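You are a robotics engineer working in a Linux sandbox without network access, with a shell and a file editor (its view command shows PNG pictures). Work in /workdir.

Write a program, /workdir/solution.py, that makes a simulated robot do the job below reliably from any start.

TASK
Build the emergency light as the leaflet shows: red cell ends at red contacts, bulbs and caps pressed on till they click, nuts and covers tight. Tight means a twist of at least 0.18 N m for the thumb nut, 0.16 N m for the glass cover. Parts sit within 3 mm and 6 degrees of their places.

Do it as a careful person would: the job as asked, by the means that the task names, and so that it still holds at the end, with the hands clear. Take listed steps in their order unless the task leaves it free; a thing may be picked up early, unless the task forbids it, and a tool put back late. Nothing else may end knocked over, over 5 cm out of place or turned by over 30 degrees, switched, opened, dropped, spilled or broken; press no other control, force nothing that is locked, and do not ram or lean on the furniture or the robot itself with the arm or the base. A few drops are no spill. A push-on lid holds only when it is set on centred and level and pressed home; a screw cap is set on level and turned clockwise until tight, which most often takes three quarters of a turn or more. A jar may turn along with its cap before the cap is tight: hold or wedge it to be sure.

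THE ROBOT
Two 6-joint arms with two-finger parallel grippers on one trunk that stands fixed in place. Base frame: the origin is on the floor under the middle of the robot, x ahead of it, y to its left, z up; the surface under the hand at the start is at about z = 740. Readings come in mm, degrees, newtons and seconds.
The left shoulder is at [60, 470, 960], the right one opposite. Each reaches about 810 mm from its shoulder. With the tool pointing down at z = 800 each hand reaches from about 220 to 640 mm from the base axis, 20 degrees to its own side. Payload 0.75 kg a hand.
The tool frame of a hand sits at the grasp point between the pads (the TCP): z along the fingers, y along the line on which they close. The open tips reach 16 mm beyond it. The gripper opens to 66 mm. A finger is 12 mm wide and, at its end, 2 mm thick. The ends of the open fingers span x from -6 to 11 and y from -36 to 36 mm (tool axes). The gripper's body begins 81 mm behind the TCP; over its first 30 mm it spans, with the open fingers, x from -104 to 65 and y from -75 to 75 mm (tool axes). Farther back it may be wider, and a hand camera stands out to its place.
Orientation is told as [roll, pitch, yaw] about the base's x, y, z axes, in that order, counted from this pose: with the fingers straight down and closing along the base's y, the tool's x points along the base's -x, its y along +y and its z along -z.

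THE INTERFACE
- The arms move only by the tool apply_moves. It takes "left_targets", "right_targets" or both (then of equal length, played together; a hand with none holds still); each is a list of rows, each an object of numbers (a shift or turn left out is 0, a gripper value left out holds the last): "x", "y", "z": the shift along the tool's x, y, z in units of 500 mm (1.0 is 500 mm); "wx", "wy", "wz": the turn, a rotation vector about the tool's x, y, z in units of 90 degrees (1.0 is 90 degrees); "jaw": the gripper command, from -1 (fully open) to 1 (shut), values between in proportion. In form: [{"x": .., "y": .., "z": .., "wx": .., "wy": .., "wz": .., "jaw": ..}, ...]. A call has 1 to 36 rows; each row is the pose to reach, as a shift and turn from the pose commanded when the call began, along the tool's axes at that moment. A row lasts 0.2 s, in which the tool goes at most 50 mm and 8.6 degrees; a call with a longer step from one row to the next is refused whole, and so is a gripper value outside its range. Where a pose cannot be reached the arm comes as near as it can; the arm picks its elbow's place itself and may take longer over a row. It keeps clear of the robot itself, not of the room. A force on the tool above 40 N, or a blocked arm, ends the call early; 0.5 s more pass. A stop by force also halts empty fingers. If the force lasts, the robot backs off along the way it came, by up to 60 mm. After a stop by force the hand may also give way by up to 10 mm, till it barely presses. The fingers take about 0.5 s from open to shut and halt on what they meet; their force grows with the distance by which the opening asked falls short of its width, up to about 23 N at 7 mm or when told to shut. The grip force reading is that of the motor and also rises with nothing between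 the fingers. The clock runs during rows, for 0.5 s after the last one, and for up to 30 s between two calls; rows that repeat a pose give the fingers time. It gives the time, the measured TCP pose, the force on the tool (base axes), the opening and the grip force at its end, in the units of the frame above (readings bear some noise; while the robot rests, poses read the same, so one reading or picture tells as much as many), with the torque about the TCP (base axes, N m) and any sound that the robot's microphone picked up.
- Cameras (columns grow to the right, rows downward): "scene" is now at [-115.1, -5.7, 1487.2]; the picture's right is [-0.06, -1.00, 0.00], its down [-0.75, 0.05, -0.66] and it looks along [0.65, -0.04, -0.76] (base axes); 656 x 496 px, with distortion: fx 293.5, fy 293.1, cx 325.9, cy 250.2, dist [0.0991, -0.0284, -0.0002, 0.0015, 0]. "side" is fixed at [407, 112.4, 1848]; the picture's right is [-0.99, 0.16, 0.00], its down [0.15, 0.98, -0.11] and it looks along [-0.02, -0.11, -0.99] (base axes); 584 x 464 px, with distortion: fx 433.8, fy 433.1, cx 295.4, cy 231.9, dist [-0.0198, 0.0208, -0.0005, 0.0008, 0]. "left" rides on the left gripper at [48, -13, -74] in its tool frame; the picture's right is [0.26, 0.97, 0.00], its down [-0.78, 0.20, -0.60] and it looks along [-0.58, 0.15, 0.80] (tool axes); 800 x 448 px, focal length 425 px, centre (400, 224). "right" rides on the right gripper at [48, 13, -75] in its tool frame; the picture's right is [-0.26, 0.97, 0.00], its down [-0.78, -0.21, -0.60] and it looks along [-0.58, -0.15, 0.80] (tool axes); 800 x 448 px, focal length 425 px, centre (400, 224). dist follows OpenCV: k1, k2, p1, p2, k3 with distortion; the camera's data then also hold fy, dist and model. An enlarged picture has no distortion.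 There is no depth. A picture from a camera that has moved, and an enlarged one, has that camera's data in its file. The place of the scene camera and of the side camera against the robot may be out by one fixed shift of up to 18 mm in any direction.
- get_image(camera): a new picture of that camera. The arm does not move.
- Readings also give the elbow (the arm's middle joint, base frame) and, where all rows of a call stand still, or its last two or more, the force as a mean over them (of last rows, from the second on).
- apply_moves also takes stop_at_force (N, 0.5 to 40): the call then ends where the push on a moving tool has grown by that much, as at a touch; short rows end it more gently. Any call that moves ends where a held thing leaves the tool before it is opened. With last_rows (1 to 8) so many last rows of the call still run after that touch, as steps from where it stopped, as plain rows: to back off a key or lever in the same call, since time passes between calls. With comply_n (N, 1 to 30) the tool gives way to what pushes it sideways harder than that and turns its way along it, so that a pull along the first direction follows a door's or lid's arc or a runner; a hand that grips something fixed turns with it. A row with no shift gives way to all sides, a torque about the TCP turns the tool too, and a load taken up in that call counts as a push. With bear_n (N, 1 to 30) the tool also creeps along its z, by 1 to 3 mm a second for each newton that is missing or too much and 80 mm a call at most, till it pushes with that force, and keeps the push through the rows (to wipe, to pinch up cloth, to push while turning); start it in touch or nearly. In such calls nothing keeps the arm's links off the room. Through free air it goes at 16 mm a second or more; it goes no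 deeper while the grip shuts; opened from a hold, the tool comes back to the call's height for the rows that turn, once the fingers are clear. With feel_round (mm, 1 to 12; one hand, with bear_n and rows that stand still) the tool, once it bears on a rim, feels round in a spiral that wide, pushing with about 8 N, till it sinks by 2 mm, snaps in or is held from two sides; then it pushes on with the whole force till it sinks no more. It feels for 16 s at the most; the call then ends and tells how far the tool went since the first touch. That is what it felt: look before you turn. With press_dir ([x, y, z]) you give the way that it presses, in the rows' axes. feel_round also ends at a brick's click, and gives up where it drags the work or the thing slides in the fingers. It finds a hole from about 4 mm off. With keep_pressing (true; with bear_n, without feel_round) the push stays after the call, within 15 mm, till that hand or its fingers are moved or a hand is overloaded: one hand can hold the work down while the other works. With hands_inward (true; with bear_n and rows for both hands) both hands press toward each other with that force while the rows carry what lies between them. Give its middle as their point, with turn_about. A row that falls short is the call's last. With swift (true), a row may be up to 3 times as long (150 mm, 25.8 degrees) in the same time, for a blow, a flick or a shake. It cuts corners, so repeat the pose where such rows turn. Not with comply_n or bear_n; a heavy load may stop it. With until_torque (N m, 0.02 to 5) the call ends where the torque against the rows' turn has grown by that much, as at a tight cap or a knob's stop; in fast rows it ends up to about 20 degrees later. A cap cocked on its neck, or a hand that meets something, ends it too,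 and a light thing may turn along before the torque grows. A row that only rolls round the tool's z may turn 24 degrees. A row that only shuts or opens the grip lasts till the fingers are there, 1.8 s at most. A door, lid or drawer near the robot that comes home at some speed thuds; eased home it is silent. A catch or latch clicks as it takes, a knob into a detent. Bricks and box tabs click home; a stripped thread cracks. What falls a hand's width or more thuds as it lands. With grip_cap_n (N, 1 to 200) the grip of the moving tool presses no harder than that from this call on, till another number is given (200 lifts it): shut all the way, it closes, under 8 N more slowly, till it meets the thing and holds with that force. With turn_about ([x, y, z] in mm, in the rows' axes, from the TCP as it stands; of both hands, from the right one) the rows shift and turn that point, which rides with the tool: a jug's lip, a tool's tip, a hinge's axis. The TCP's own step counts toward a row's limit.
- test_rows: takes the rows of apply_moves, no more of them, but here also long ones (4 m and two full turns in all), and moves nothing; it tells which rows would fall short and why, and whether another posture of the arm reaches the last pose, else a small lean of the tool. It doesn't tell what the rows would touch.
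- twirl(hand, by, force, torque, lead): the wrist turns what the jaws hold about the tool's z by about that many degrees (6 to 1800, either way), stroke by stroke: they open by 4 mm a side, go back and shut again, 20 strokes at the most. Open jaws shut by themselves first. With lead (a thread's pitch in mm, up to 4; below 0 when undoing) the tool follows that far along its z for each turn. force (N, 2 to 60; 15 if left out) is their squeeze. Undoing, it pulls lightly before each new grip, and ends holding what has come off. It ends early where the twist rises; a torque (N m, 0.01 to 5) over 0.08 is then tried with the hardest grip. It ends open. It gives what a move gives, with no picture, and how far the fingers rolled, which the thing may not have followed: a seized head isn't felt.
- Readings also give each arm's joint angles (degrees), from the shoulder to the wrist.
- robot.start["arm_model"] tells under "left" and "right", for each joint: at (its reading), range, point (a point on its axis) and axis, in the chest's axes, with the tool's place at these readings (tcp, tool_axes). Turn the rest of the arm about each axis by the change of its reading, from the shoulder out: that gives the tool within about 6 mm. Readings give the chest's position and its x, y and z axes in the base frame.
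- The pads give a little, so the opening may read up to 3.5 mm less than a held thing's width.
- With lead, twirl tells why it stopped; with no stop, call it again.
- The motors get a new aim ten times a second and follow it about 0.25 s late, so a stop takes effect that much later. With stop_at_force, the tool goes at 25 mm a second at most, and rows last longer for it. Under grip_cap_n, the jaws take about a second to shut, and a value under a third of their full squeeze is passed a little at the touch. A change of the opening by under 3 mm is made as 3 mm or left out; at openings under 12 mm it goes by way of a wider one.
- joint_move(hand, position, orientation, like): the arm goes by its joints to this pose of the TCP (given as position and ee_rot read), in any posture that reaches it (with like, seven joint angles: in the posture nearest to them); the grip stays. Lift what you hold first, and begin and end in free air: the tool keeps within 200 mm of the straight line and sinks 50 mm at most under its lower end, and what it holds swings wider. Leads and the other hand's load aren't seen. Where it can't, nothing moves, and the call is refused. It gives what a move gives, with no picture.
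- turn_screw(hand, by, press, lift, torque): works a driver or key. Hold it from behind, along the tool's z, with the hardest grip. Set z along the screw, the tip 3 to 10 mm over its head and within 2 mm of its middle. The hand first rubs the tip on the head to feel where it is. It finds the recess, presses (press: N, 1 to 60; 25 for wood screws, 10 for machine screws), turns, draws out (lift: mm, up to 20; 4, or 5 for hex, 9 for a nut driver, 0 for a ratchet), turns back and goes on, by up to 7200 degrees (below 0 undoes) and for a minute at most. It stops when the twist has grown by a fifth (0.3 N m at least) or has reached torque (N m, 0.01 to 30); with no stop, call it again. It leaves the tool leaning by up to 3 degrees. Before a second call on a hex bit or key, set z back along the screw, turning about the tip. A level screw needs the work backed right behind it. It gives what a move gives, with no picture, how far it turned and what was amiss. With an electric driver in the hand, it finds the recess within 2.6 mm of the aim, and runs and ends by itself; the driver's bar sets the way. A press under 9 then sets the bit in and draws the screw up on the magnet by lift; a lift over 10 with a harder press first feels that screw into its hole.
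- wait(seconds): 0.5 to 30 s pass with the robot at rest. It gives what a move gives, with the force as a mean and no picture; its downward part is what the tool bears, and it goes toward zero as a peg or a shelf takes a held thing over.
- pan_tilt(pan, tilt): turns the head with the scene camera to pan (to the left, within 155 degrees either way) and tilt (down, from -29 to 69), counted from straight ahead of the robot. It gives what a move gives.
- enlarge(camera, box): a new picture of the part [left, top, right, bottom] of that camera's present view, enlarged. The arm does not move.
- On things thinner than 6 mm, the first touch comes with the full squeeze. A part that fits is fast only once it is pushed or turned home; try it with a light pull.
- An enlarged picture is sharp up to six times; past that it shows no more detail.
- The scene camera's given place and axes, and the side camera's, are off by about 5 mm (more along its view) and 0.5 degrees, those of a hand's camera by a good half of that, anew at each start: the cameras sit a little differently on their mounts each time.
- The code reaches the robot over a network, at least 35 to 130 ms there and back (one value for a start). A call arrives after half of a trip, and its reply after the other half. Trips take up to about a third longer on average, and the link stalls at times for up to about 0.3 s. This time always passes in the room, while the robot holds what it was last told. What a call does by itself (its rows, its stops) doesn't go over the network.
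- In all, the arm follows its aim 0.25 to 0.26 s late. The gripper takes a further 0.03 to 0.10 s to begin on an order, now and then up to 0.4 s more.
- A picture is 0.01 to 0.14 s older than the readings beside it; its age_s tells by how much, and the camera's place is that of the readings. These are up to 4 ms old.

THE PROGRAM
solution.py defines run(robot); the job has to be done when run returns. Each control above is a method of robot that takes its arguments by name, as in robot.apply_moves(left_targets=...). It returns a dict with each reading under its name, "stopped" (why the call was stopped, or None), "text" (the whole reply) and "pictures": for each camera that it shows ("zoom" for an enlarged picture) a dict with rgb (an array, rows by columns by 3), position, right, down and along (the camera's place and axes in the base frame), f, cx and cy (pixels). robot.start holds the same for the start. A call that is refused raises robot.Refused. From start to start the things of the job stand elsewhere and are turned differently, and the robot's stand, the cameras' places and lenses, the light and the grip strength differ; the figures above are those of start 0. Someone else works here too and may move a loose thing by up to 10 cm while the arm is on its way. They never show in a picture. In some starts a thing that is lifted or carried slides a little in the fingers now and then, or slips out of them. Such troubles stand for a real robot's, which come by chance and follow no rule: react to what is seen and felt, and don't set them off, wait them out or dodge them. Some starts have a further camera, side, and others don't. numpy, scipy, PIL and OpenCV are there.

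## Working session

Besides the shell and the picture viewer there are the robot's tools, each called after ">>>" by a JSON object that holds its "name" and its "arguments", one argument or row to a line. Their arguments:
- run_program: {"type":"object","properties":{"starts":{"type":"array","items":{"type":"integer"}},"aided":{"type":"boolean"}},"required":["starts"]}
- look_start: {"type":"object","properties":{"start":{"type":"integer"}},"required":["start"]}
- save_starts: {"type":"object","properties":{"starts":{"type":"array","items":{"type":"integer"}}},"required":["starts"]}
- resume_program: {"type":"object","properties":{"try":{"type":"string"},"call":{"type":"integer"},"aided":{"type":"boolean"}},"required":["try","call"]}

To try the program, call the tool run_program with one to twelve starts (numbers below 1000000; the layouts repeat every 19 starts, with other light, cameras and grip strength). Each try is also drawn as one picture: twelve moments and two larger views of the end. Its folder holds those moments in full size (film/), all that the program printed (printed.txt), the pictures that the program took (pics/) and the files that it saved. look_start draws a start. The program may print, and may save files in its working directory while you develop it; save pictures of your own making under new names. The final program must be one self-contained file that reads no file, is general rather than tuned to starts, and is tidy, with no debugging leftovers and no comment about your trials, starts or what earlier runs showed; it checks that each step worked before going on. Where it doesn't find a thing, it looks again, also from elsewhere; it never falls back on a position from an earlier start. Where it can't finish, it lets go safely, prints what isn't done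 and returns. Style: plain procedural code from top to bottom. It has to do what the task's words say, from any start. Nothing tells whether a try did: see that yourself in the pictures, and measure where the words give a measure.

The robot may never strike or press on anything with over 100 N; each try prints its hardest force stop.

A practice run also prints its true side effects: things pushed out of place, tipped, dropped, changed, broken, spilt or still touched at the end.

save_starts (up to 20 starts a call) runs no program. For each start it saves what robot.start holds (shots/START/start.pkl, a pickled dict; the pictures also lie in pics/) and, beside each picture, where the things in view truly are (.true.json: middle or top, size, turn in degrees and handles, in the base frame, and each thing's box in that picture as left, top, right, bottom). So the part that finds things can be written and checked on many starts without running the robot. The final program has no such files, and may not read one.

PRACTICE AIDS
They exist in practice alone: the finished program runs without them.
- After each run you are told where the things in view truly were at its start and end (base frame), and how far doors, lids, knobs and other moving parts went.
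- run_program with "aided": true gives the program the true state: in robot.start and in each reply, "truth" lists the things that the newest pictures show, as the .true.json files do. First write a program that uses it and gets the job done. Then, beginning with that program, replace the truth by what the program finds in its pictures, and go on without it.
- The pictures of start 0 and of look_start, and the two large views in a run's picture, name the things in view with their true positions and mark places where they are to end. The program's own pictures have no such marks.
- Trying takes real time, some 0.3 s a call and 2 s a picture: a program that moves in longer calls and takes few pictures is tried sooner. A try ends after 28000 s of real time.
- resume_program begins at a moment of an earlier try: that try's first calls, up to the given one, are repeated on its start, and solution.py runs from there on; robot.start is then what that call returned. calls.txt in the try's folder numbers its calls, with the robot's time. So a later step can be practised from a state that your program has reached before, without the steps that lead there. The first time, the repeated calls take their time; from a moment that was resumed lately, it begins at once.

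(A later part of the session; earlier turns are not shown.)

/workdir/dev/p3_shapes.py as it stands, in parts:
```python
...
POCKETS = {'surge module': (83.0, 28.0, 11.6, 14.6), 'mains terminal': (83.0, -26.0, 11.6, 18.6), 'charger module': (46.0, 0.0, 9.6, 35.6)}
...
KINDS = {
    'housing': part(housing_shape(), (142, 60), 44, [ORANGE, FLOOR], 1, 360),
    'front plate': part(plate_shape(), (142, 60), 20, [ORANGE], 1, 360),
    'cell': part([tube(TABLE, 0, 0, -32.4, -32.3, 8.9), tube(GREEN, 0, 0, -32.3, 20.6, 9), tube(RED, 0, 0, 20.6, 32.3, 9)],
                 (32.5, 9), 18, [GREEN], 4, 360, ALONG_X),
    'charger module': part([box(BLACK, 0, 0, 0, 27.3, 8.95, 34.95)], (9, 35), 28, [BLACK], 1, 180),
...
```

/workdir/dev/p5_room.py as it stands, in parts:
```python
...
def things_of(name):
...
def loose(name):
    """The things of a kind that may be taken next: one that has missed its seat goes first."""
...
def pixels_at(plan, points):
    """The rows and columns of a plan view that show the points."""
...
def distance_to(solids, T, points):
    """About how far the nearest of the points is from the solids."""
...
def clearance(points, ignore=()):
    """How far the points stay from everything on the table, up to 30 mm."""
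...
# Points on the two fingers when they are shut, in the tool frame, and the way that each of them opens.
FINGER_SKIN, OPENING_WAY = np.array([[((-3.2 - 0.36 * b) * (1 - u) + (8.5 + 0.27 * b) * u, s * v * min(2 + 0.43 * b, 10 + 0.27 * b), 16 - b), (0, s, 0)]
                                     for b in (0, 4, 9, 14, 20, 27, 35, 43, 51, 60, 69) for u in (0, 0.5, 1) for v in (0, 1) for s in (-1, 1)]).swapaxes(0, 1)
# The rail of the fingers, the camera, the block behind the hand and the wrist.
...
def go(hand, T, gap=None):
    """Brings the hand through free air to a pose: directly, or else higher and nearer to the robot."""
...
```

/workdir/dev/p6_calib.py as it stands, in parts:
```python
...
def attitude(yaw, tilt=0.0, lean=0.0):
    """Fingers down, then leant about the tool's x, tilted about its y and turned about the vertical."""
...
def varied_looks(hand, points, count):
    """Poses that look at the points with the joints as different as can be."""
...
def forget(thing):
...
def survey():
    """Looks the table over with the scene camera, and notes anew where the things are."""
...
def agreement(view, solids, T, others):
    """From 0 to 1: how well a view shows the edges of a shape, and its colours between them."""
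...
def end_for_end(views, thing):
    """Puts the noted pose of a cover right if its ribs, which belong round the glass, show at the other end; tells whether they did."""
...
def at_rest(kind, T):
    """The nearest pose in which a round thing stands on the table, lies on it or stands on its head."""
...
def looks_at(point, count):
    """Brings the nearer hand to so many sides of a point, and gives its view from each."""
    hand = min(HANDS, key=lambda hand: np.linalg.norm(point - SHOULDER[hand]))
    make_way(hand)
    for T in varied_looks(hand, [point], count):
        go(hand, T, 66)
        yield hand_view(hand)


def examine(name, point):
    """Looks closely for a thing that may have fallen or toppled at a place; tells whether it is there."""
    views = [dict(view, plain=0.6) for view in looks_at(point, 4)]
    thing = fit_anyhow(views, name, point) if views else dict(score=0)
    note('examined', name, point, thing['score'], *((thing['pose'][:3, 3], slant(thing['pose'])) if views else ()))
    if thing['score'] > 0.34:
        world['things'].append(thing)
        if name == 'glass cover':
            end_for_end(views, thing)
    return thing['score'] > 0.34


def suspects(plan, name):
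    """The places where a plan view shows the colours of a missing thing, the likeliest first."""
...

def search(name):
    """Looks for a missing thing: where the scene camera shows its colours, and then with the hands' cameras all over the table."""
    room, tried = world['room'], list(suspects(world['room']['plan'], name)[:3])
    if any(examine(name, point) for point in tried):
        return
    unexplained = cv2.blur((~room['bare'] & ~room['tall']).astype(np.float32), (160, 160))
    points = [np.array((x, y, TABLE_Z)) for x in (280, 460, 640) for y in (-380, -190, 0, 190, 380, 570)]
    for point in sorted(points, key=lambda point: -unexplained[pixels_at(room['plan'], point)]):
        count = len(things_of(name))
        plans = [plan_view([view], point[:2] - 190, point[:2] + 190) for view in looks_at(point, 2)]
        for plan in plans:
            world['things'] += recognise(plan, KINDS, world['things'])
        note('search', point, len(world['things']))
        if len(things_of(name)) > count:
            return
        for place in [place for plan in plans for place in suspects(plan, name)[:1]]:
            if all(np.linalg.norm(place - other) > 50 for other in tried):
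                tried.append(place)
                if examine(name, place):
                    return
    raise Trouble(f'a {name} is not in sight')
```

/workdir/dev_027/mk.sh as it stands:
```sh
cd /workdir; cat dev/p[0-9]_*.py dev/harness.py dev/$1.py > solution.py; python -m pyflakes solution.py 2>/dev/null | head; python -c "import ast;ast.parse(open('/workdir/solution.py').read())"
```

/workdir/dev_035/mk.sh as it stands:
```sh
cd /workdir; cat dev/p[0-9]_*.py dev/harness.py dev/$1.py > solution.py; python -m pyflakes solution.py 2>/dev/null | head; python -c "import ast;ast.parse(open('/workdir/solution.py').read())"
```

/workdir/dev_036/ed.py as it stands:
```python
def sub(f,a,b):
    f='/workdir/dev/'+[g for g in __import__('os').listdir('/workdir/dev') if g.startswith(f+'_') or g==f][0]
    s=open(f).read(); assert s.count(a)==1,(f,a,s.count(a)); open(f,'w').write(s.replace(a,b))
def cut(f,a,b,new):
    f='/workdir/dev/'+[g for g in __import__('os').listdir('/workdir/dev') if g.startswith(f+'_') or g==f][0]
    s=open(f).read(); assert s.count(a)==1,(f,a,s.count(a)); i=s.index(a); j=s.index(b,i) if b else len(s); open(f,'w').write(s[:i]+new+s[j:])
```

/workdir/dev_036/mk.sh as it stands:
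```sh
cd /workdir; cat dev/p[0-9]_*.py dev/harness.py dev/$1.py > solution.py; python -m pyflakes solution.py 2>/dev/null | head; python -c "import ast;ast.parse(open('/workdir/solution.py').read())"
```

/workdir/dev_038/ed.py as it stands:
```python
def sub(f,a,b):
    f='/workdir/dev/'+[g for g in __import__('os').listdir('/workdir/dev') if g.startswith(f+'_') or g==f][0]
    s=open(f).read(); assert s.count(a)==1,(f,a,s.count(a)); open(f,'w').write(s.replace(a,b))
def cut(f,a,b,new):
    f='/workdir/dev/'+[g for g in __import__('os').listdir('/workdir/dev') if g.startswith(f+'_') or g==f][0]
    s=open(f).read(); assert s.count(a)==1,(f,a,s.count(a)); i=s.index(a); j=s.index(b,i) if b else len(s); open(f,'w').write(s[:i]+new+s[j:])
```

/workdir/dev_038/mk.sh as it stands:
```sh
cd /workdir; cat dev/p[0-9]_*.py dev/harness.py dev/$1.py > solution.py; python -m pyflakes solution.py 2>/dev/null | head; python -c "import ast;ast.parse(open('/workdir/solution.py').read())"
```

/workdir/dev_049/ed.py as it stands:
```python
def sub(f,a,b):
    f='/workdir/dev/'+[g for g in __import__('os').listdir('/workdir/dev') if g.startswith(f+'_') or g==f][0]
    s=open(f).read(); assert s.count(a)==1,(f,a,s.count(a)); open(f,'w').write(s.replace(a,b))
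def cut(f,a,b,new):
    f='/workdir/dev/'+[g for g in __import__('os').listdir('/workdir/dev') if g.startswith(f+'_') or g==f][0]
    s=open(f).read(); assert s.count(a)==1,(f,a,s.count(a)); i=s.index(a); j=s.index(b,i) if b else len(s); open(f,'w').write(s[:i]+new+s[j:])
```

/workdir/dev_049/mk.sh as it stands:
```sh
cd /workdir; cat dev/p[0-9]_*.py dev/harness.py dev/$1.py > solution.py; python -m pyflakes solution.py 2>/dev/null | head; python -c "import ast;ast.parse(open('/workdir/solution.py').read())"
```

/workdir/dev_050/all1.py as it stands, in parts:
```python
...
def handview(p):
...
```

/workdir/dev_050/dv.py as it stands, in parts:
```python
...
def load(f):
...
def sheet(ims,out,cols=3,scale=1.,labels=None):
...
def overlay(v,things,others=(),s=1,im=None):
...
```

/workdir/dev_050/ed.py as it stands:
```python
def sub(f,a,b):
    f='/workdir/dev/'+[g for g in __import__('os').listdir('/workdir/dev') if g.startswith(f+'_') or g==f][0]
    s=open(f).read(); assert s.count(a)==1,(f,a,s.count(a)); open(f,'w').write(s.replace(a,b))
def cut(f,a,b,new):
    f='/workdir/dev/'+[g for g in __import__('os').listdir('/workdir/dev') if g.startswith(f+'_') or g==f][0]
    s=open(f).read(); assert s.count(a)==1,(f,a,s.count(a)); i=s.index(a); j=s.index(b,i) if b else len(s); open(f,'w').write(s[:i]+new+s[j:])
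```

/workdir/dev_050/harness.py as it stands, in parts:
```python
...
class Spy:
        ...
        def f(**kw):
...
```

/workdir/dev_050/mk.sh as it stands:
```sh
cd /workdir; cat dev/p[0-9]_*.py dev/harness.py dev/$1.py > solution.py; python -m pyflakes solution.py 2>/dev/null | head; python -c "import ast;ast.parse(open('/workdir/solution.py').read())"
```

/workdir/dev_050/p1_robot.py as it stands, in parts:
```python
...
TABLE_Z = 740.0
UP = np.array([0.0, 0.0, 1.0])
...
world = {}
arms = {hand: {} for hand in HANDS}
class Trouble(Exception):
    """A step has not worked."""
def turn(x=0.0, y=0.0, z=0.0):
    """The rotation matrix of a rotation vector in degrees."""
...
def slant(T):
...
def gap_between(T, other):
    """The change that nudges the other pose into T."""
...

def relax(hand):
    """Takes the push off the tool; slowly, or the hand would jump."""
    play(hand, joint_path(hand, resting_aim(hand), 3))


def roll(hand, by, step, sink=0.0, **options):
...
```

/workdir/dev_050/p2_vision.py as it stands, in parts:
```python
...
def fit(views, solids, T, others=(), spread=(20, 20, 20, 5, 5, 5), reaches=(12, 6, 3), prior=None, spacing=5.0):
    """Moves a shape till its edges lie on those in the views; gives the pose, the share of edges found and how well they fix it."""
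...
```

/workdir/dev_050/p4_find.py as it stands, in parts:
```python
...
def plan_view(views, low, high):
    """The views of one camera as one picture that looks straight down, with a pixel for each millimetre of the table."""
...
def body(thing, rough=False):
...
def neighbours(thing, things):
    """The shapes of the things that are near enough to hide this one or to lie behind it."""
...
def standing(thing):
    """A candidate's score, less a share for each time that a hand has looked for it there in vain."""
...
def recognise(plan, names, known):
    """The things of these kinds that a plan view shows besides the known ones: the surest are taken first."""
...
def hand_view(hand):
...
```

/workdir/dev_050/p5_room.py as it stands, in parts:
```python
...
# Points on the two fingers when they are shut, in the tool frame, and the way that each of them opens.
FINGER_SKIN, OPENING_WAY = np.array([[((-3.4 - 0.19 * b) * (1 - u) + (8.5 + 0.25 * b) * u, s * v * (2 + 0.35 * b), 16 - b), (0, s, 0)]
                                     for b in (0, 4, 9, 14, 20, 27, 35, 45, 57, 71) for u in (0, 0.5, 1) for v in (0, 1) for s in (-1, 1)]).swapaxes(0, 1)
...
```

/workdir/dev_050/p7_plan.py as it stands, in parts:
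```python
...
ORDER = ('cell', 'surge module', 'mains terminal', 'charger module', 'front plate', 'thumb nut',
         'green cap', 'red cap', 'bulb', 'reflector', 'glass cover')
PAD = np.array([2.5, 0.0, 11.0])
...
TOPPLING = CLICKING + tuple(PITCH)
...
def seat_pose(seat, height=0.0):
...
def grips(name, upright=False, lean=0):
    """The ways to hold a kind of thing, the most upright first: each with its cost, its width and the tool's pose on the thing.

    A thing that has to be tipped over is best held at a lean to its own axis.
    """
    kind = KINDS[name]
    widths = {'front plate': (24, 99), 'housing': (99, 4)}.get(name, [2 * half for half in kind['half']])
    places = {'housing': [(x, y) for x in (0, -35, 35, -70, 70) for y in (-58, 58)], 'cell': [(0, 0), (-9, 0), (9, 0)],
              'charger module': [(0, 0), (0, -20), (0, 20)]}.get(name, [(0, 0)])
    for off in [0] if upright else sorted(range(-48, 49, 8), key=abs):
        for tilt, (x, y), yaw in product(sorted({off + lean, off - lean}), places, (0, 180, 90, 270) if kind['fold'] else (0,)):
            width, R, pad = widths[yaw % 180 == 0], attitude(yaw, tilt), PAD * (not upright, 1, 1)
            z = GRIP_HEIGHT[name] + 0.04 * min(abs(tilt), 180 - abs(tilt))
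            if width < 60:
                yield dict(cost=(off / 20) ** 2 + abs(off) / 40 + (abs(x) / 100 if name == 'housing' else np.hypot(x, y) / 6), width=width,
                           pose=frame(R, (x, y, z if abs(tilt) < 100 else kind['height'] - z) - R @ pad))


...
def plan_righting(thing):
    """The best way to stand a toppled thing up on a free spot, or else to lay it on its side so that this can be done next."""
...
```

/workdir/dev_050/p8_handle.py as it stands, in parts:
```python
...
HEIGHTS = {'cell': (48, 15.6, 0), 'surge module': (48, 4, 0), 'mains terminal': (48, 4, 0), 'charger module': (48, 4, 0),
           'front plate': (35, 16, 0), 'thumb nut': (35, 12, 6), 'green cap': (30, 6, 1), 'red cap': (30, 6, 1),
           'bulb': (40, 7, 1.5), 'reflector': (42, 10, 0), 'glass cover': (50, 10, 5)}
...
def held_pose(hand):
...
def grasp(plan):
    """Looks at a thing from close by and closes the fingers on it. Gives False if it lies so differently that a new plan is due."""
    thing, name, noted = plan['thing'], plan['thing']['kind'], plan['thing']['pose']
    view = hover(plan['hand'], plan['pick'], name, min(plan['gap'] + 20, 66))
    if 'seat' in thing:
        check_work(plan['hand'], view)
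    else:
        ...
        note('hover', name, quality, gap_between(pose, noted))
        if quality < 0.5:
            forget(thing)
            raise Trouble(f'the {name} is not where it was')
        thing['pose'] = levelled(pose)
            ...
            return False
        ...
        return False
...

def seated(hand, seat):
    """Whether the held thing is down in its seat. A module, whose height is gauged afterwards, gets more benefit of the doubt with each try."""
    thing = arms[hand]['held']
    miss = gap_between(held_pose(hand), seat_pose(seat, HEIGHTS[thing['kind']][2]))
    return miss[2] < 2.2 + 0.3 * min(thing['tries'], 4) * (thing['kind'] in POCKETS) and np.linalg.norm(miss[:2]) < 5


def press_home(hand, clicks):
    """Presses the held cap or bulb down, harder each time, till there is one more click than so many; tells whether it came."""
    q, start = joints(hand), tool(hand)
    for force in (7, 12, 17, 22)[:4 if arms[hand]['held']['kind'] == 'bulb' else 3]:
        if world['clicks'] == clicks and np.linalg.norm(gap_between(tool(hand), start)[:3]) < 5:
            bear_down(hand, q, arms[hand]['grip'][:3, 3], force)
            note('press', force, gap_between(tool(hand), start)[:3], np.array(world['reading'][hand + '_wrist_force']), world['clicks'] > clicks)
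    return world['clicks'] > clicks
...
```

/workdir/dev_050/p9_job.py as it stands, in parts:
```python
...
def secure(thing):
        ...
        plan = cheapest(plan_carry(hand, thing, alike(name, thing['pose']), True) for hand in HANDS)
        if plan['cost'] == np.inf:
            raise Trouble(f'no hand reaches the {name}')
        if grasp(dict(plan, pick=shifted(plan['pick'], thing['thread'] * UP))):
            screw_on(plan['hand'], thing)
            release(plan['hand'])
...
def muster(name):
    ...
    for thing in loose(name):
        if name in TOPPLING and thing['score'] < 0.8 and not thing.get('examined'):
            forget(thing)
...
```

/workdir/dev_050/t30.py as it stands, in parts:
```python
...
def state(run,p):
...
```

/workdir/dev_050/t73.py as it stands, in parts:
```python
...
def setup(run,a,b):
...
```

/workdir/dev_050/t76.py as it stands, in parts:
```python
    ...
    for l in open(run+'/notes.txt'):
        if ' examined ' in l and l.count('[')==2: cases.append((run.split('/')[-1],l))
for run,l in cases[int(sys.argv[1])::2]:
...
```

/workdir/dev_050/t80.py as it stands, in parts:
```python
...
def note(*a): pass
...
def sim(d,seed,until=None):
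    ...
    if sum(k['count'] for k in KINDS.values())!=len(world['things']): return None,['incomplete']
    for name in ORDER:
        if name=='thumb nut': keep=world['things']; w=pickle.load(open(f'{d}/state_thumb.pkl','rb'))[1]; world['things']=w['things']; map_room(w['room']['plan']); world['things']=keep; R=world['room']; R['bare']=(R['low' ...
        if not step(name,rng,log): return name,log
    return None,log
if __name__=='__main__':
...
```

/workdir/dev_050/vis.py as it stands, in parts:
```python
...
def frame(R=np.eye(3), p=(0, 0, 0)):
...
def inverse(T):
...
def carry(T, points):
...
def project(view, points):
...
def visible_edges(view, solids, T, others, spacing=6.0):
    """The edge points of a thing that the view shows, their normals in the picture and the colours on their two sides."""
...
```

```bash
cd /workdir; export OMP_NUM_THREADS=1; pkill -f t76; sed -i "s/l.count('\[')==2: cases/l.count('[')==2 and ' cell ' not in l and 'start49' not in run: cases/" dev/t76.py; (python dev/t76.py 0 '0*' > /tmp/e0.txt 2>&1 &) ; python dev/t76.py 1 '0*' > /tmp/e1.txt 2>&1; sleep 20; cat /tmp/e0.txt /tmp/e1.txt | sort | cut -c1-150; pgrep -f t76
```

```text
040 45 284 b nut was 0.32 91.94 | 10.4 0.38 > 10.3 0.38 90 [387. 387. 752.] 
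041 55 864 cover was 0.69 0.00 | 29.1 0.74 > 28.9 0.73 0 [377.  17. 787.] False
048 53 395 odule was 0.55 0.00 | 12.6 0.54 > 12.6 0.54 0 [528. 169. 755.] 
049 61 765 cover was 0.72 178.97 | 31.4 0.71 > 31.1 0.70 180 [292. -75. 781.] False
049 67 715 cover was 0.73 90.12 | 28.6 0.73 > 28.5 0.73 90 [489.  -7. 769.] False
049 67 756 cover was 0.58 90.48 | 23.0 0.58 > 27.6 0.71 90 [ 383. -150.  769.] False
049 70 828 cover was 0.06 67.88 | 5.7 0.18 > 6.7 0.21 35 [401.  49. 800.] False
049 70 836 cover was 0.10 120.10 | 4.7 0.12 > 3.9 0.12 0 [381.  38. 805.] False
049 70 845 cover was 0.07 62.15 | 2.4 0.07 > 2.4 0.06 89 [513. 292. 757.] False
049 70 862 cover was 0.64 0.00 | 20.7 0.63 > 20.5 0.62 0 [396.  27. 792.] False
050 79 577 n cap was 0.38 63.92 | 5.2 0.38 > 4.9 0.38 53 [394.  -4. 799.] 
050 81 651 n cap was 0.44 70.61 | 7.3 0.42 > 7.0 0.37 90 [ 372. -159.  748.] 
050 81 699 n cap was 0.40 157.28 | 8.2 0.38 > 8.2 0.38 157 [ 462. -269.  755.] 
```

```bash
cd /workdir; export OMP_NUM_THREADS=1; cat > dev/t88.py <<'EOF'
exec(open("/workdir/dev/t30.py").read().rsplit("\nif __name__",1)[0])
run='050_start81'; ims=[];L=[]
for a,b,pt,R in ((644,651,(372,-159,748),None),(692,699,(462,-269,748),turn(y=180))):
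    ps=[p for p in (load(f) for f in sorted(glob.glob(f'/workdir/runs/{run}/p*.pkl')) if a<=int(f[-8:-4])<=b)]
    state(run,ps[0]); world['things']=ps[-1]['things']; vs=[dict(handview(p),plain=.6) for p in ps]
    kind=KINDS['green cap']; S=kind['solids']; oth=neighbours(dict(kind='green cap',pose=frame(p=pt)),world['things'])
    C=[]
    for R in ([R,np.eye(3)] if R is not None else [turn(z=y)@turn(y=90) for y in range(0,360,30)]):
        T=fit(vs,S,at_rest(kind,frame(R,np.array(pt)-8.5*R[:,2])),oth,(9,9,2,.4,.4,20),(14,9,7,4,3),spacing=3.)[0]
        sc=[agreement(v,S,T,oth) for v in vs]; q=[fit([v],S,T,oth,(1.5,1.5,1.5,1,1,1),(4,3),spacing=3.)[1] for v in vs]
        ev=np.sqrt([len(visible_edges(v,S,T,oth)[0]) for v in vs])@sc
        print(round(slant(T)),T[:3,2].round(2),T[:3,3].round(1),round(ev,1),np.round(sc,2),np.round(q,2)); C.append((ev,T))
    T=max(C,key=lambda c:c[0])[1]
    for v in vs:
        im=overlay(v,[(S,T)],oth,s=5); c=(project(v,carry(T,(0,0,8)))*5).astype(int)
        im=cv2.copyMakeBorder(im,200,200,200,200,0); ims.append(im[c[1]:c[1]+400,c[0]:c[0]+400])
sheet(ims,'/workdir/v.png',4)
EOF
python dev/t88.py; sed -n 6,32p dev/p2*.py | cut -c1-200
```

```text
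90 [ 1.   -0.09  0.  ] [ 370.6 -162.   747.8] 5.5 [0.32 0.42 0.4  0.18] [0.59 0.78 0.74 0.33]
90 [0.95 0.31 0.  ] [ 370.6 -165.9  748.3] 4.8 [0.31 0.32 0.33 0.18] [0.62 0.59 0.69 0.35]
90 [0.62 0.78 0.  ] [ 374.1 -169.7  747.7] 4.4 [0.33 0.27 0.29 0.11] [0.61 0.63 0.71 0.24]
90 [-0.11  0.99 -0.  ] [ 377.9 -170.   747.7] 2.9 [0.25 0.   0.26 0.13] [0.5  0.   0.62 0.29]
90 [-0.52  0.85  0.  ] [ 382.2 -169.1  747.7] 2.9 [0.28 0.   0.28 0.06] [0.49 0.   0.67 0.12]
90 [-0.9   0.43  0.  ] [ 384.9 -164.7  747.5] 4.9 [0.34 0.   0.38 0.51] [0.58 0.   0.75 0.75]
90 [-0.99  0.11  0.  ] [ 385.8 -162.4  747.7] 3.9 [0.25 0.   0.4  0.32] [0.45 0.   0.74 0.5 ]
90 [-0.87 -0.49  0.  ] [ 384.3 -156.4  747.6] 3.7 [0.17 0.14 0.34 0.33] [0.33 0.38 0.64 0.53]
90 [-0.48 -0.88  0.  ] [ 381.6 -153.7  747.9] 1.9 [0.18 0.   0.22 0.  ] [0.35 0.   0.44 0.  ]
90 [ 0.12 -0.99  0.  ] [ 378.3 -153.8  747.9] 2.7 [0.27 0.   0.29 0.  ] [0.48 0.   0.58 0.  ]
90 [ 0.52 -0.85 -0.  ] [ 370.5 -151.9  747.8] 1.4 [0.13 0.   0.17 0.  ] [0.31 0.   0.41 0.  ]
90 [ 0.89 -0.45  0.  ] [ 372.1 -158.1  747.6] 6.2 [0.52 0.   0.44 0.53] [0.84 0.   0.83 0.76]
180 [-0.  0. -1.] [ 461.6 -267.5  755.6] 5.0 [0.26 0.28 0.12 0.25] [0.61 0.72 0.48 0.68]
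0 [-0. -0.  1.] [ 460.4 -266.6  741.1] 3.6 [0.16 0.28 0.13 0.25] [0.41 0.66 0.57 0.62]
TABLE, ORANGE, FLOOR, BLACK, RED, GREEN, BLUE, STEEL, BRASS, WHITE, YELLOW, GLASS, MIRROR, SHADE, HIDDEN = range(15)
COLOURS = np.array([
    [(75, 130, 175), (60, 105, 145)], [(225, 165, 55), (150, 98, 30)], [(175, 175, 172), (120, 120, 118)],
    [(42, 42, 42), (24, 24, 26)], [(205, 48, 42), (150, 32, 28)], [(45, 155, 68), (40, 115, 65)],
    [(48, 72, 175), (22, 38, 105)], [(200, 200, 205), (120, 115, 110)], [(225, 185, 70), (105, 95, 30)],
    [(215, 215, 210), (150, 152, 152)], [(215, 195, 50), (150, 135, 35)], [(75, 88, 85), (60, 70, 68)],
    [(70, 115, 160), (70, 115, 160)], [(40, 50, 60), (40, 55, 72)], [(30, 30, 30), (30, 30, 30)]], np.float32)


def box(material, x, y, z0, z1, half_x, half_y):
    return (0, x, y, z0, z1, half_x, half_y, material)


def tube(material, x, y, z0, z1, outer, inner=0.0):
    return (1, x, y, z0, z1, outer, inner, material)


def features(rgb):
    """Brightness and two hues, such that exposure shifts only the first."""
    c = np.log(np.asarray(rgb, np.float32) + 14)
    return np.stack([c.mean(-1) * 0.8, c[..., 0] - c[..., 1], c[..., 1] - c[..., 2]], -1)


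def table_gain(rgb):
    """How bright a picture is, and how it is tinged, judged by the blue table top."""
    small = rgb[::4, ::4].reshape(-1, 3).astype(float) + 1
    red, green, blue = small.T
```

View /workdir/v.png

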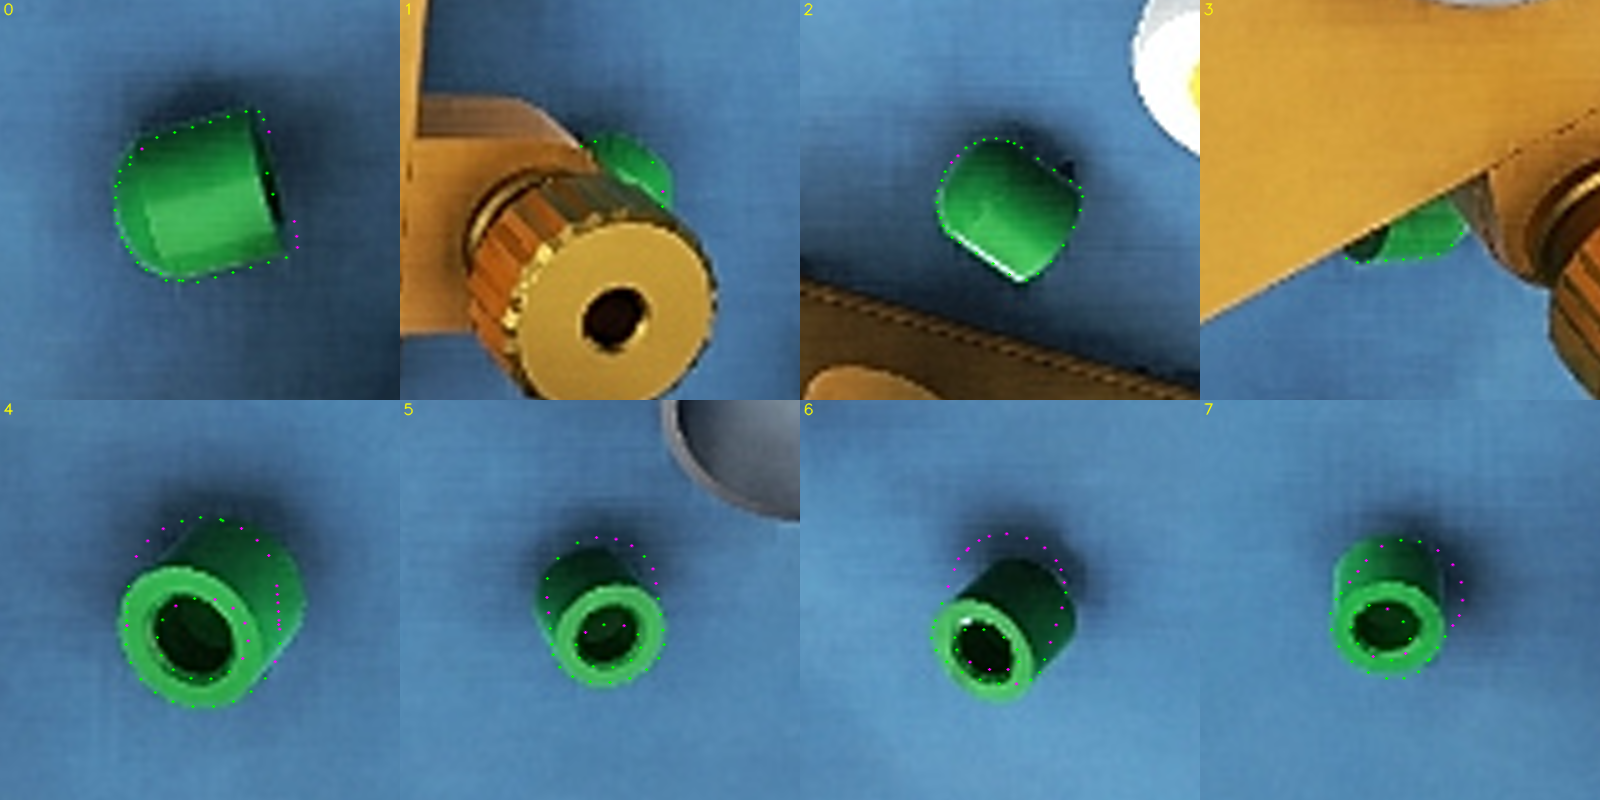

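```bash
cd /workdir; export OMP_NUM_THREADS=1; python - <<'EOF'
exec(open('/workdir/dev/ed.py').read())
# grips for tipping small things nearer the tip
sub('p7',"""    A thing that has to be tipped over is best held at a lean to its own axis.
""","""    A thing that has to be tipped over is best held at a lean to its own axis, and a small one with the very ends of the fingers.
""")
sub('p7',"attitude(yaw, tilt), PAD * (not upright, 1, 1)","attitude(yaw, tilt), PAD * (not upright, 1, 1) + 2.5 * UP * (lean > 0 and max(kind['half']) < 10)")
# blocked ground
sub('p8',"""    relax(hand)
    return above
""","""    relax(hand)
    if above > 4.5:
        raise Trouble(f'something keeps the {hand} hand from getting down')
    return above
""")
sub('p8',"""        if quality < 0.5:
            forget(thing)""","""        if quality < (0.68 if name in TOPPLING and not thing.get('examined') else 0.5):
            forget(thing)""")
cut('p8',"def seated(","def press_home",'''def seated(hand, seat):
    """Whether the held thing is down in its seat.

    A cell that lies deep in the fingers has to drop the last bit. A module, whose height is gauged afterwards, gets more benefit of
    the doubt with each try.
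    """
    thing, name = arms[hand]['held'], arms[hand]['held']['kind']
    miss = gap_between(held_pose(hand), seat_pose(seat, HEIGHTS[name][2]))
    tips = carry(inverse(arms[hand]['grip']), FINGER_SKIN)[:, 2].min()
    slack = max(2.5 - tips, 0) if name == 'cell' else 0.3 * min(thing['tries'], 4) if name in POCKETS else 0
    return miss[2] < 2.2 + slack and np.linalg.norm(miss[:2]) < 5


''')
sub('p9',"if name in TOPPLING and thing['score'] < 0.8 and","if name in TOPPLING and standing(thing) < 0.8 and")
sub('p9',"""    if plan['cost'] == np.inf:
        raise Trouble(f'the hands find""","""    if plan['cost'] == np.inf:
        for thing in loose(name):
            forget(thing)
        raise Trouble(f'the hands find""")
EOF
cat > dev/t89.py <<'EOF'
exec(open("/workdir/dev/t73.py").read().rsplit("\nif __name__",1)[0])
setup('050_start81',538,544); rng=np.random.default_rng(1)
base=[t for t in world['things'] if t['kind']!='green cap']
for name,polars in (('green cap',(90,157,180)),('red cap',(90,180)),('thumb nut',(90,180)),('bulb',(90,180)),('glass cover',(90,180))):
  for polar in polars:
    out=[]
    while len(out)<int(sys.argv[1]):
        k=KINDS[name]; R=turn(z=rng.uniform(0,360))@turn(y=polar); p=np.array((rng.uniform(250,540),rng.uniform(-450,450),740+(k['half'][0] if polar==90 else k['height']/2)))
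        th=dict(kind=name,pose=frame(R,p-R[:,2]*k['height']/2),astray=True,examined=True)
        world['things']=base
        if clearance(np.array([p+(0,0,5)]))<0 or min(distance_to(*body(o),p[None]) for o in base)<k['half'][0]+8: continue
        world['things']=base+[th]; t=time.time(); pl=plan_righting(th)
        out.append('%.0f%s(%.0fs)'%(pl['cost'],'L' if pl['cost']<np.inf and slant(pl['goal'])>9 else '',time.time()-t))
    print(name,polar,' '.join(out),flush=True)
EOF
timeout 560 python dev/t89.py 5
```

```text
green cap 90 17L(59s) 15L(42s) 17L(100s) 5(6s) 5(5s)
green cap 157 inf(23s) 18L(42s) inf(37s) 17L(43s) 17L(39s)
green cap 180 18L(34s) 18L(30s) 18L(22s) 18L(32s) 18L(31s)
```

```bash
cd /workdir; grep " search " runs/0{3[4-9],4,5}*/notes.txt | grep -v start49 | grep -v "047_" | cut -c1-110 | head -30; for f in runs/0{37,49,50}_*/notes.txt; do echo -n "${f:5:11}:$(grep -m1 'survey ((' $f | grep -o '\] 0\.' | wc -l) "; done
```

```text
runs/034_start22/notes.txt:447 t775 search [460.0 0.0 740.0] 18
runs/034_start22/notes.txt:449 t781 search [460.0 0.0 740.0] 18
runs/034_start22/notes.txt:451 t786 search [460.0 190.0 740.0] 18
runs/034_start22/notes.txt:453 t788 search [460.0 190.0 740.0] 18
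runs/034_start22/notes.txt:455 t792 search [280.0 0.0 740.0] 18
runs/034_start22/notes.txt:457 t800 search [280.0 0.0 740.0] 18
runs/034_start22/notes.txt:460 t809 search [460.0 -190.0 740.0] 18
runs/034_start22/notes.txt:462 t813 search [460.0 -190.0 740.0] 18
runs/034_start22/notes.txt:464 t818 search [280.0 -380.0 740.0] 19
runs/034_start22/notes.txt:502 t867 search [460.0 0.0 740.0] 18
runs/034_start22/notes.txt:504 t873 search [460.0 0.0 740.0] 18
runs/034_start22/notes.txt:507 t882 search [460.0 -190.0 740.0] 18
runs/034_start22/notes.txt:509 t887 search [460.0 -190.0 740.0] 18
runs/034_start22/notes.txt:512 t897 search [280.0 0.0 740.0] 18
runs/034_start22/notes.txt:514 t905 search [280.0 0.0 740.0] 18
runs/034_start22/notes.txt:517 t914 search [280.0 -190.0 740.0] 18
runs/034_start22/notes.txt:519 t918 search [280.0 -190.0 740.0] 18
runs/034_start22/notes.txt:522 t928 search [460.0 190.0 740.0] 18
runs/034_start22/notes.txt:524 t930 search [460.0 190.0 740.0] 18
runs/034_start22/notes.txt:527 t938 search [280.0 -380.0 740.0] 19
runs/035_start21/notes.txt:192 t303 search [280.0 0.0 740.0] 18
runs/035_start21/notes.txt:194 t310 search [280.0 0.0 740.0] 18
runs/035_start21/notes.txt:196 t314 search [460.0 190.0 740.0] 18
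runs/035_start21/notes.txt:198 t321 search [460.0 190.0 740.0] 19
runs/036_start38/notes.txt:161 t311 search [280.0 0.0 740.0] 18
runs/036_start38/notes.txt:163 t316 search [280.0 0.0 740.0] 18
runs/036_start38/notes.txt:165 t321 search [460.0 0.0 740.0] 18
runs/036_start38/notes.txt:167 t327 search [460.0 0.0 740.0] 18
runs/036_start38/notes.txt:170 t336 search [280.0 -190.0 740.0] 18
runs/036_start38/notes.txt:172 t341 search [280.0 -190.0 740.0] 18
037_start38:18 037_start41:17 037_start45:17 037_start49:18 037_start50:18 037_start51:18 037_start52:18 037_start53:18 037_start54:18 037_start55:18 037_start56:18 037_start57:18 049_start58:18 049_start59:18 049_start61:18 049_start62:18 049_start63:18 049_start64:18 049_start65:18 049_start66:18 049_start67:18 049_start68:18 049_start69:18 049_start70:18 050_start63:18 050_start67:18 050_start71:18 050_start72:18 050_start73:18 050_start74:18 050_start75:18 050_start76:18 050_start77:18 050_start78:18 050_start79:17 050_start81:18 
```

```bash
cd /workdir; export OMP_NUM_THREADS=1; python - <<'EOF'
exec(open('/workdir/dev/ed.py').read())
cut('p6',"def search(name):",None,'''def sweep():
    """Looks the table over with the hands' cameras, first where the scene camera shows least of it; gives the plan views of each stop."""
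    room = world['room']
    shown = cv2.blur((room['bare'] | room['tall']).astype(np.float32), (160, 160))
    points = [np.array((x, y, TABLE_Z)) for x in (260, 460, 640) for y in (-380, -190, 0, 190, 380, 570)]
    for point in sorted(points, key=lambda point: shown[pixels_at(room['plan'], point)] - 0.3 * (point[0] < 300)):
        plans = [plan_view([view], point[:2] - 190, point[:2] + 190) for view in looks_at(point, 2)]
        for plan in plans:
            world['things'] += recognise(plan, KINDS, world['things'])
        note('search', point, len(world['things']))
        yield plans


def take_stock():
    """Finds all the parts before the work begins, also those that are hidden from the scene camera."""
    survey()
    stops = sweep()
    while len(world['things']) < sum(kind['count'] for kind in KINDS.values()):
        if next(stops, None) is None:
            return


def search(name):
    """Looks for a missing thing: where the scene camera shows its colours, and then with the hands' cameras all over the table."""
    count, tried = len(things_of(name)), list(suspects(world['room']['plan'], name)[:3])
    if any(examine(name, point) for point in tried):
        return
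    for plans in sweep():
        if len(things_of(name)) > count:
            return
        for place in [place for plan in plans for place in suspects(plan, name)[:1]]:
            if all(np.linalg.norm(place - other) > 50 for other in tried):
                tried.append(place)
                if examine(name, place):
                    return
    raise Trouble(f'a {name} is not in sight')
''')
sub('p6',"""    views = [dict(view, plain=0.6) for view in looks_at(point, 4)]
""","""    misses = sum(miss['kind'] == name for miss in world['misses'])
    views = [dict(view, plain=0.6) for view in looks_at(point, 4 + misses // 2 % 3)]
""")
sub('p6',"""    for T in varied_looks(hand, [point], count):
        go(hand, T, 66)
        yield hand_view(hand)
""","""    for T in varied_looks(hand, [point], count):
        try:
            go(hand, T, 66)
        except Trouble:
            continue
        yield hand_view(hand)
""")
sub('p6',"""    if thing['score'] > 0.34:
        world['things'].append(thing)
        if name == 'glass cover':
            end_for_end(views, thing)
    return thing['score'] > 0.34
""","""    if thing['score'] < 0.32:
        return False
    world['things'].append(thing)
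    if name == 'glass cover':
        end_for_end(views, thing)
    return True
""")
sub('p9',"""        for name in ORDER:
            if name in ('cell', 'thumb nut'):
                survey()
""","""        take_stock()
        for name in ORDER:
            if name == 'thumb nut':
                survey()
""")
EOF
(timeout 570 python dev/t80.py 100 140 > /tmp/s0.txt 2>&1 &); timeout 570 python dev/t80.py 101 140 > /tmp/s1.txt 2>&1; sleep 5; python - <<'EOF'
import re
old={l.split()[0]:l for l in open('/tmp/s_old.txt')}
for l in open('/tmp/s0.txt'):
    k=l.split()[0]
    if k in old:
        f=lambda s:' '.join(re.findall(r':([SR]?\d+)',s))
        print(k,l.split()[1],l.split()[2],'\n  old',f(old[k]),'\n  new',f(l))
EOF
grep -c ok /tmp/s1.txt; grep "FAIL\|ROOM" /tmp/s1.txt | cut -c1-300
```

```text
100 038_start38 FAIL 
  old S3 2 2 2 4 5 4 3 2 S2 1 1 R7 2 R7 2 3 R4 1 1 R4 1 R5 0 R5 0 
  new S3 2 2 4
102 038_start51 FAIL 
  old S1 2 2 2 3 5 4 2 1 1 R6 1 S1 7 6 3 R5 1 1 1 R4 0 R7 3 R7 0 
  new S1 2 2 3
104 049_start58 FAIL 
  old S1 2 3 4 R11 4 R7 2 R8 R8 2 4 3 1 R6 1 5 4 2 6 0 5 1 R4 0 
  new S1 2 3 4
106 049_start61 FAIL 
  old S0 2 2 2 2 3 R8 5 7 3 2 S4 1 1 R7 2 R7 2 3 R4 1 R3 0 R3 0 R4 1 R5 1 
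  new S0 2 2 3 3 R1
108 049_start63 FAIL 
  old S1 2 3 5 R23 3 4 3 1 1 1 R1 S1 S1 R1 S0 1 R8 2 5 2 R4 1 R3 0 R3 0 R5 0 R10 0 
  new S1 2 3 5
110 049_start65 FAIL 
  old S1 2 3 3 3 6 R10 1 6 4 4 1 R5 1 S8 3 2 1 4 0 2 0 S13 0 
  new S1 3 3 3 5 S1
112 049_start67 FAIL 
  old S1 2 2 3 7 2 2 2 1 1 S2 1 2 R7 2 4 R5 1 R5 1 6 R3 0 R4 0 R8 0 
  new S1 2 2 3 R1 S0
114 049_start69 FAIL 
  old S0 2 2 2 3 3 3 1 1 0 1 R2 S0 1 5 7 4 R4 1 7 R3 0 R3 0 R3 0 
  new S0 2 2 2
116 037_start38 FAIL 
  old S3 2 2 2 4 8 5 3 3 1 R5 1 S3 S11 3 2 2 1 3 0 2 0 R6 1 
  new S3 2 2 4
118 037_start45 ok 
  old  
  new 
120 037_start50 FAIL 
  old S0 2 2 2 3 3 5 2 1 0 1 R2 S0 1 5 7 5 R5 2 7 R3 0 R4 0 R4 0 
  new S0 2 2 2
122 037_start52 FAIL 
  old S1 2 2 3 6 3 2 2 1 0 S0 1 5 R7 2 7 R4 1 R4 1 R3 0 R3 0 R4 0 R6 0 
  new S1 2 3 3
124 037_start54 FAIL 
  old S0 2 2 2 2 8 5 2 S0 0 1 3 3 R7 2 R7 2 4 R4 1 4 5 R3 0 R3 0 
  new S0 2 2 2 R0 S0
126 037_start56 FAIL 
  old S0 2 2 3 3 2 4 1 0 1 R7 1 7 3 2 R4 1 0 R3 0 R3 0 R3 0 
  new S0 2 3 3
128 038_start34 FAIL 
  old S0 2 2 S0 3 4 S1 1 1 2 1 0 1 1 2 4 2 5 R3 0 R3 0 R3 0 R6 0 
  new S0 2 2 S0 4 S0 S1
130 038_start50 FAIL 
  old S0 2 2 2 2 3 4 2 0 0 1 S0 1 5 7 4 R5 2 7 R3 0 R4 0 R4 0 
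  new S0 2 2 2 2
132 038_start55 FAIL 
  old S0 2 2 3 9 4 3 1 1 1 R10 6 S1 R7 R7 2 5 2 R6 1 3 R3 0 R3 0 R9 0 
  new S0 2 3 3
134 049_start59 FAIL 
  old S1 2 2 2 3 3 2 1 0 1 2 R6 1 7 6 2 R4 1 1 R3 0 R3 0 R3 0 
  new S1 2 2 2
136 049_start62 FAIL 
  old S0 2 2 2 3 R7 4 8 3 5 1 R5 1 S5 3 2 1 2 0 2 0 R4 0 
  new S0 2 2 3
138 049_start64 FAIL 
  old S0 2 2 2 3 3 3 1 0 1 R5 1 8 R7 2 2 7 1 R4 0 R3 0 R3 0 
  new S0 2 2 2 R0 S0
1
101 038_start50 FAIL cell 2s using:S0 cell:2 cell:2 cell:2
103 038_start55 FAIL cell 6s using:S0 cell:2 cell:3 cell:3 ROOM using:S0
105 049_start59 FAIL cell 2s using:S1 cell:2 cell:2 cell:2
107 049_start62 FAIL cell 3s using:S0 cell:2 cell:2 cell:3
109 049_start64 FAIL cell 7s using:S0 cell:2 cell:2 cell:2 ROOM odule:R0 ROOM using:S0
111 049_start66 FAIL cell 20s using:S2 cell:4 cell:5 using:S2 cell:12 ROOM using:S2
113 049_start68 FAIL cell 18s using:S2 cell:3 cell:5 using:S1 cell:R13 cell:8
115 049_start70 FAIL cell 3s using:S1 cell:2 cell:2 cell:3
119 037_start49 FAIL cell 10s using:S2 cell:2 moved cell:3 cell:3 cell:7 ROOM using:S1
121 037_start51 FAIL cell 4s using:S1 cell:2 cell:2 cell:3
123 037_start53 FAIL cell 4s using:S0 cell:2 cell:2 cell:3 using:S0 ROOM using:S1
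125 037_start55 FAIL cell 3s using:S0 cell:2 cell:3 cell:3
127 037_start57 FAIL cell 3s using:S3 cell:2 cell:3 cell:4
129 038_start38 FAIL cell 3s using:S3 using:S1 cell:2 cell:2 cell:3 moved cell:3
131 038_start51 FAIL cell 3s using:S1 cell:2 cell:2 cell:3
133 049_start58 FAIL cell 5s using:S1 cell:2 cell:3 cell:4
135 049_start61 FAIL cell 4s using:S0 cell:2 cell:2 cell:3
137 049_start63 FAIL cell 4s using:S1 cell:2 cell:3 cell:5
139 049_start65 FAIL cell 6s using:S1 cell:3 cell:3 cell:5 ROOM using:S1
```

```bash
cd /workdir; export OMP_NUM_THREADS=1; python - <<'EOF'
exec(open('/workdir/dev/ed.py').read())
sub('p5',"s * v * min(2 + 0.43 * b, 10 + 0.27 * b), 16 - b)","s * v * (2 + 0.35 * b), 16 - b)")
sub('p5',"(0, 4, 9, 14, 20, 27, 35, 43, 51, 60, 69)","(0, 4, 9, 14, 20, 27, 35, 45, 57, 69)")
EOF
cat > dev/cmp.py <<'EOF'
import re
old={l.split()[0]:l for l in open('/tmp/s_old.txt')}
for l in open('/tmp/s0.txt'):
    k=l.split()[0]
    if k in old:
        f=lambda s:' '.join(re.findall(r':([SR]?\d+)',s))
        print(k,l.split()[1],l.split()[2],'\n  old',f(old[k]),'\n  new',f(l))
EOF
(timeout 400 python dev/t80.py 100 124 > /tmp/s0.txt 2>&1 &); timeout 400 python dev/t80.py 101 124 > /tmp/s1.txt 2>&1; sleep 5; python dev/cmp.py
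grep -c ok /tmp/s1.txt; grep "FAIL\|ROOM" /tmp/s1.txt | cut -c1-300
```

```text
100 038_start38 ok 
  old S3 2 2 2 4 5 4 3 2 S2 1 1 R7 2 R7 2 3 R4 1 1 R4 1 R5 0 R5 0 
  new S3 2 2 2 4 5 4 3 2 S2 1 1 R7 2 R7 2 3 R4 1 1 R4 1 R5 0 R5 0
102 038_start51 ok 
  old S1 2 2 2 3 5 4 2 1 1 R6 1 S1 7 6 3 R5 1 1 1 R4 0 R7 3 R7 0 
  new S1 2 2 2 3 5 4 2 1 1 R6 1 S1 7 6 3 R5 1 1 1 R4 0 R7 3 R7 0
104 049_start58 ok 
  old S1 2 3 4 R11 4 R7 2 R8 R8 2 4 3 1 R6 1 5 4 2 6 0 5 1 R4 0 
  new S1 2 3 4 R10 4 R7 2 R8 R9 2 4 3 1 R6 1 5 4 2 6 0 5 1 R4 0
106 049_start61 ok 
  old S0 2 2 2 2 3 R8 5 7 3 2 S4 1 1 R7 2 R7 2 3 R4 1 R3 0 R3 0 R4 1 R5 1 
  new S0 2 2 2 2 3 R8 5 7 3 2 S4 1 1 R7 2 R7 2 3 R4 1 R3 0 R3 0 R4 1 R5 1
108 049_start63 ok 
  old S1 2 3 5 R23 3 4 3 1 1 1 R1 S1 S1 R1 S0 1 R8 2 5 2 R4 1 R3 0 R3 0 R5 0 R10 0 
  new S1 2 3 5 R23 3 4 3 1 1 1 R1 S1 S1 R1 S0 1 R8 2 5 2 R4 1 R3 0 R3 0 R5 0 R10 0
110 049_start65 ok 
  old S1 2 3 3 3 6 R10 1 6 4 4 1 R5 1 S8 3 2 1 4 0 2 0 S13 0 
  new S1 2 3 3 3 6 R11 1 6 4 4 1 R5 1 S8 3 2 1 4 0 2 0 S8 0
112 049_start67 ok 
  old S1 2 2 3 7 2 2 2 1 1 S2 1 2 R7 2 4 R5 1 R5 1 6 R3 0 R4 0 R8 0 
  new S1 2 2 3 7 3 2 2 1 1 S2 1 2 R7 2 4 R5 1 R5 1 6 R3 0 R4 0 R8 0
114 049_start69 ok 
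  old S0 2 2 2 3 3 3 1 1 0 1 R2 S0 1 5 7 4 R4 1 7 R3 0 R3 0 R3 0 
  new S0 2 2 2 3 5 3 1 1 0 1 R3 S0 1 5 7 4 R4 1 7 R3 0 R3 0 R3 0
116 037_start38 ok 
  old S3 2 2 2 4 8 5 3 3 1 R5 1 S3 S11 3 2 2 1 3 0 2 0 R6 1 
  new S3 2 2 2 4 8 5 3 3 1 R5 1 S3 S11 3 2 2 1 3 0 2 0 R6 1
118 037_start45 ok 
  old  
  new 
120 037_start50 ok 
  old S0 2 2 2 3 3 5 2 1 0 1 R2 S0 1 5 7 5 R5 2 7 R3 0 R4 0 R4 0 
  new S0 2 2 2 3 5 5 2 1 0 1 R3 S0 1 5 7 4 R5 2 7 R3 0 R4 0 R4 0
122 037_start52 ok 
  old S1 2 2 3 6 3 2 2 1 0 S0 1 5 R7 2 7 R4 1 R4 1 R3 0 R3 0 R4 0 R6 0 
  new S1 2 2 3 6 3 2 2 1 0 S0 1 5 R7 2 7 R4 1 R4 1 R3 0 R3 0 R4 0 R6 0
12
111 049_start66 ok 46s using:S2 cell:3 cell:4 using:S2 cell:9 cell:R14 cell:4 odule:R5 odule:1 using:S4 minal:R8 minal:2 using:S2 using:S0 odule:1 plate:1 b nut:1 ROOM plate:S14 b nut:R5 b nut:1 plate:S14 n cap:R7 n cap:2 d cap:R7 d cap:2 bulb:7 bulb:R4 bulb:1 ector:6 ector:R10 ector:0 cover:R4 cove
```

```bash
cd /workdir; sh dev/mk.sh full
```

```text
(no output)
```

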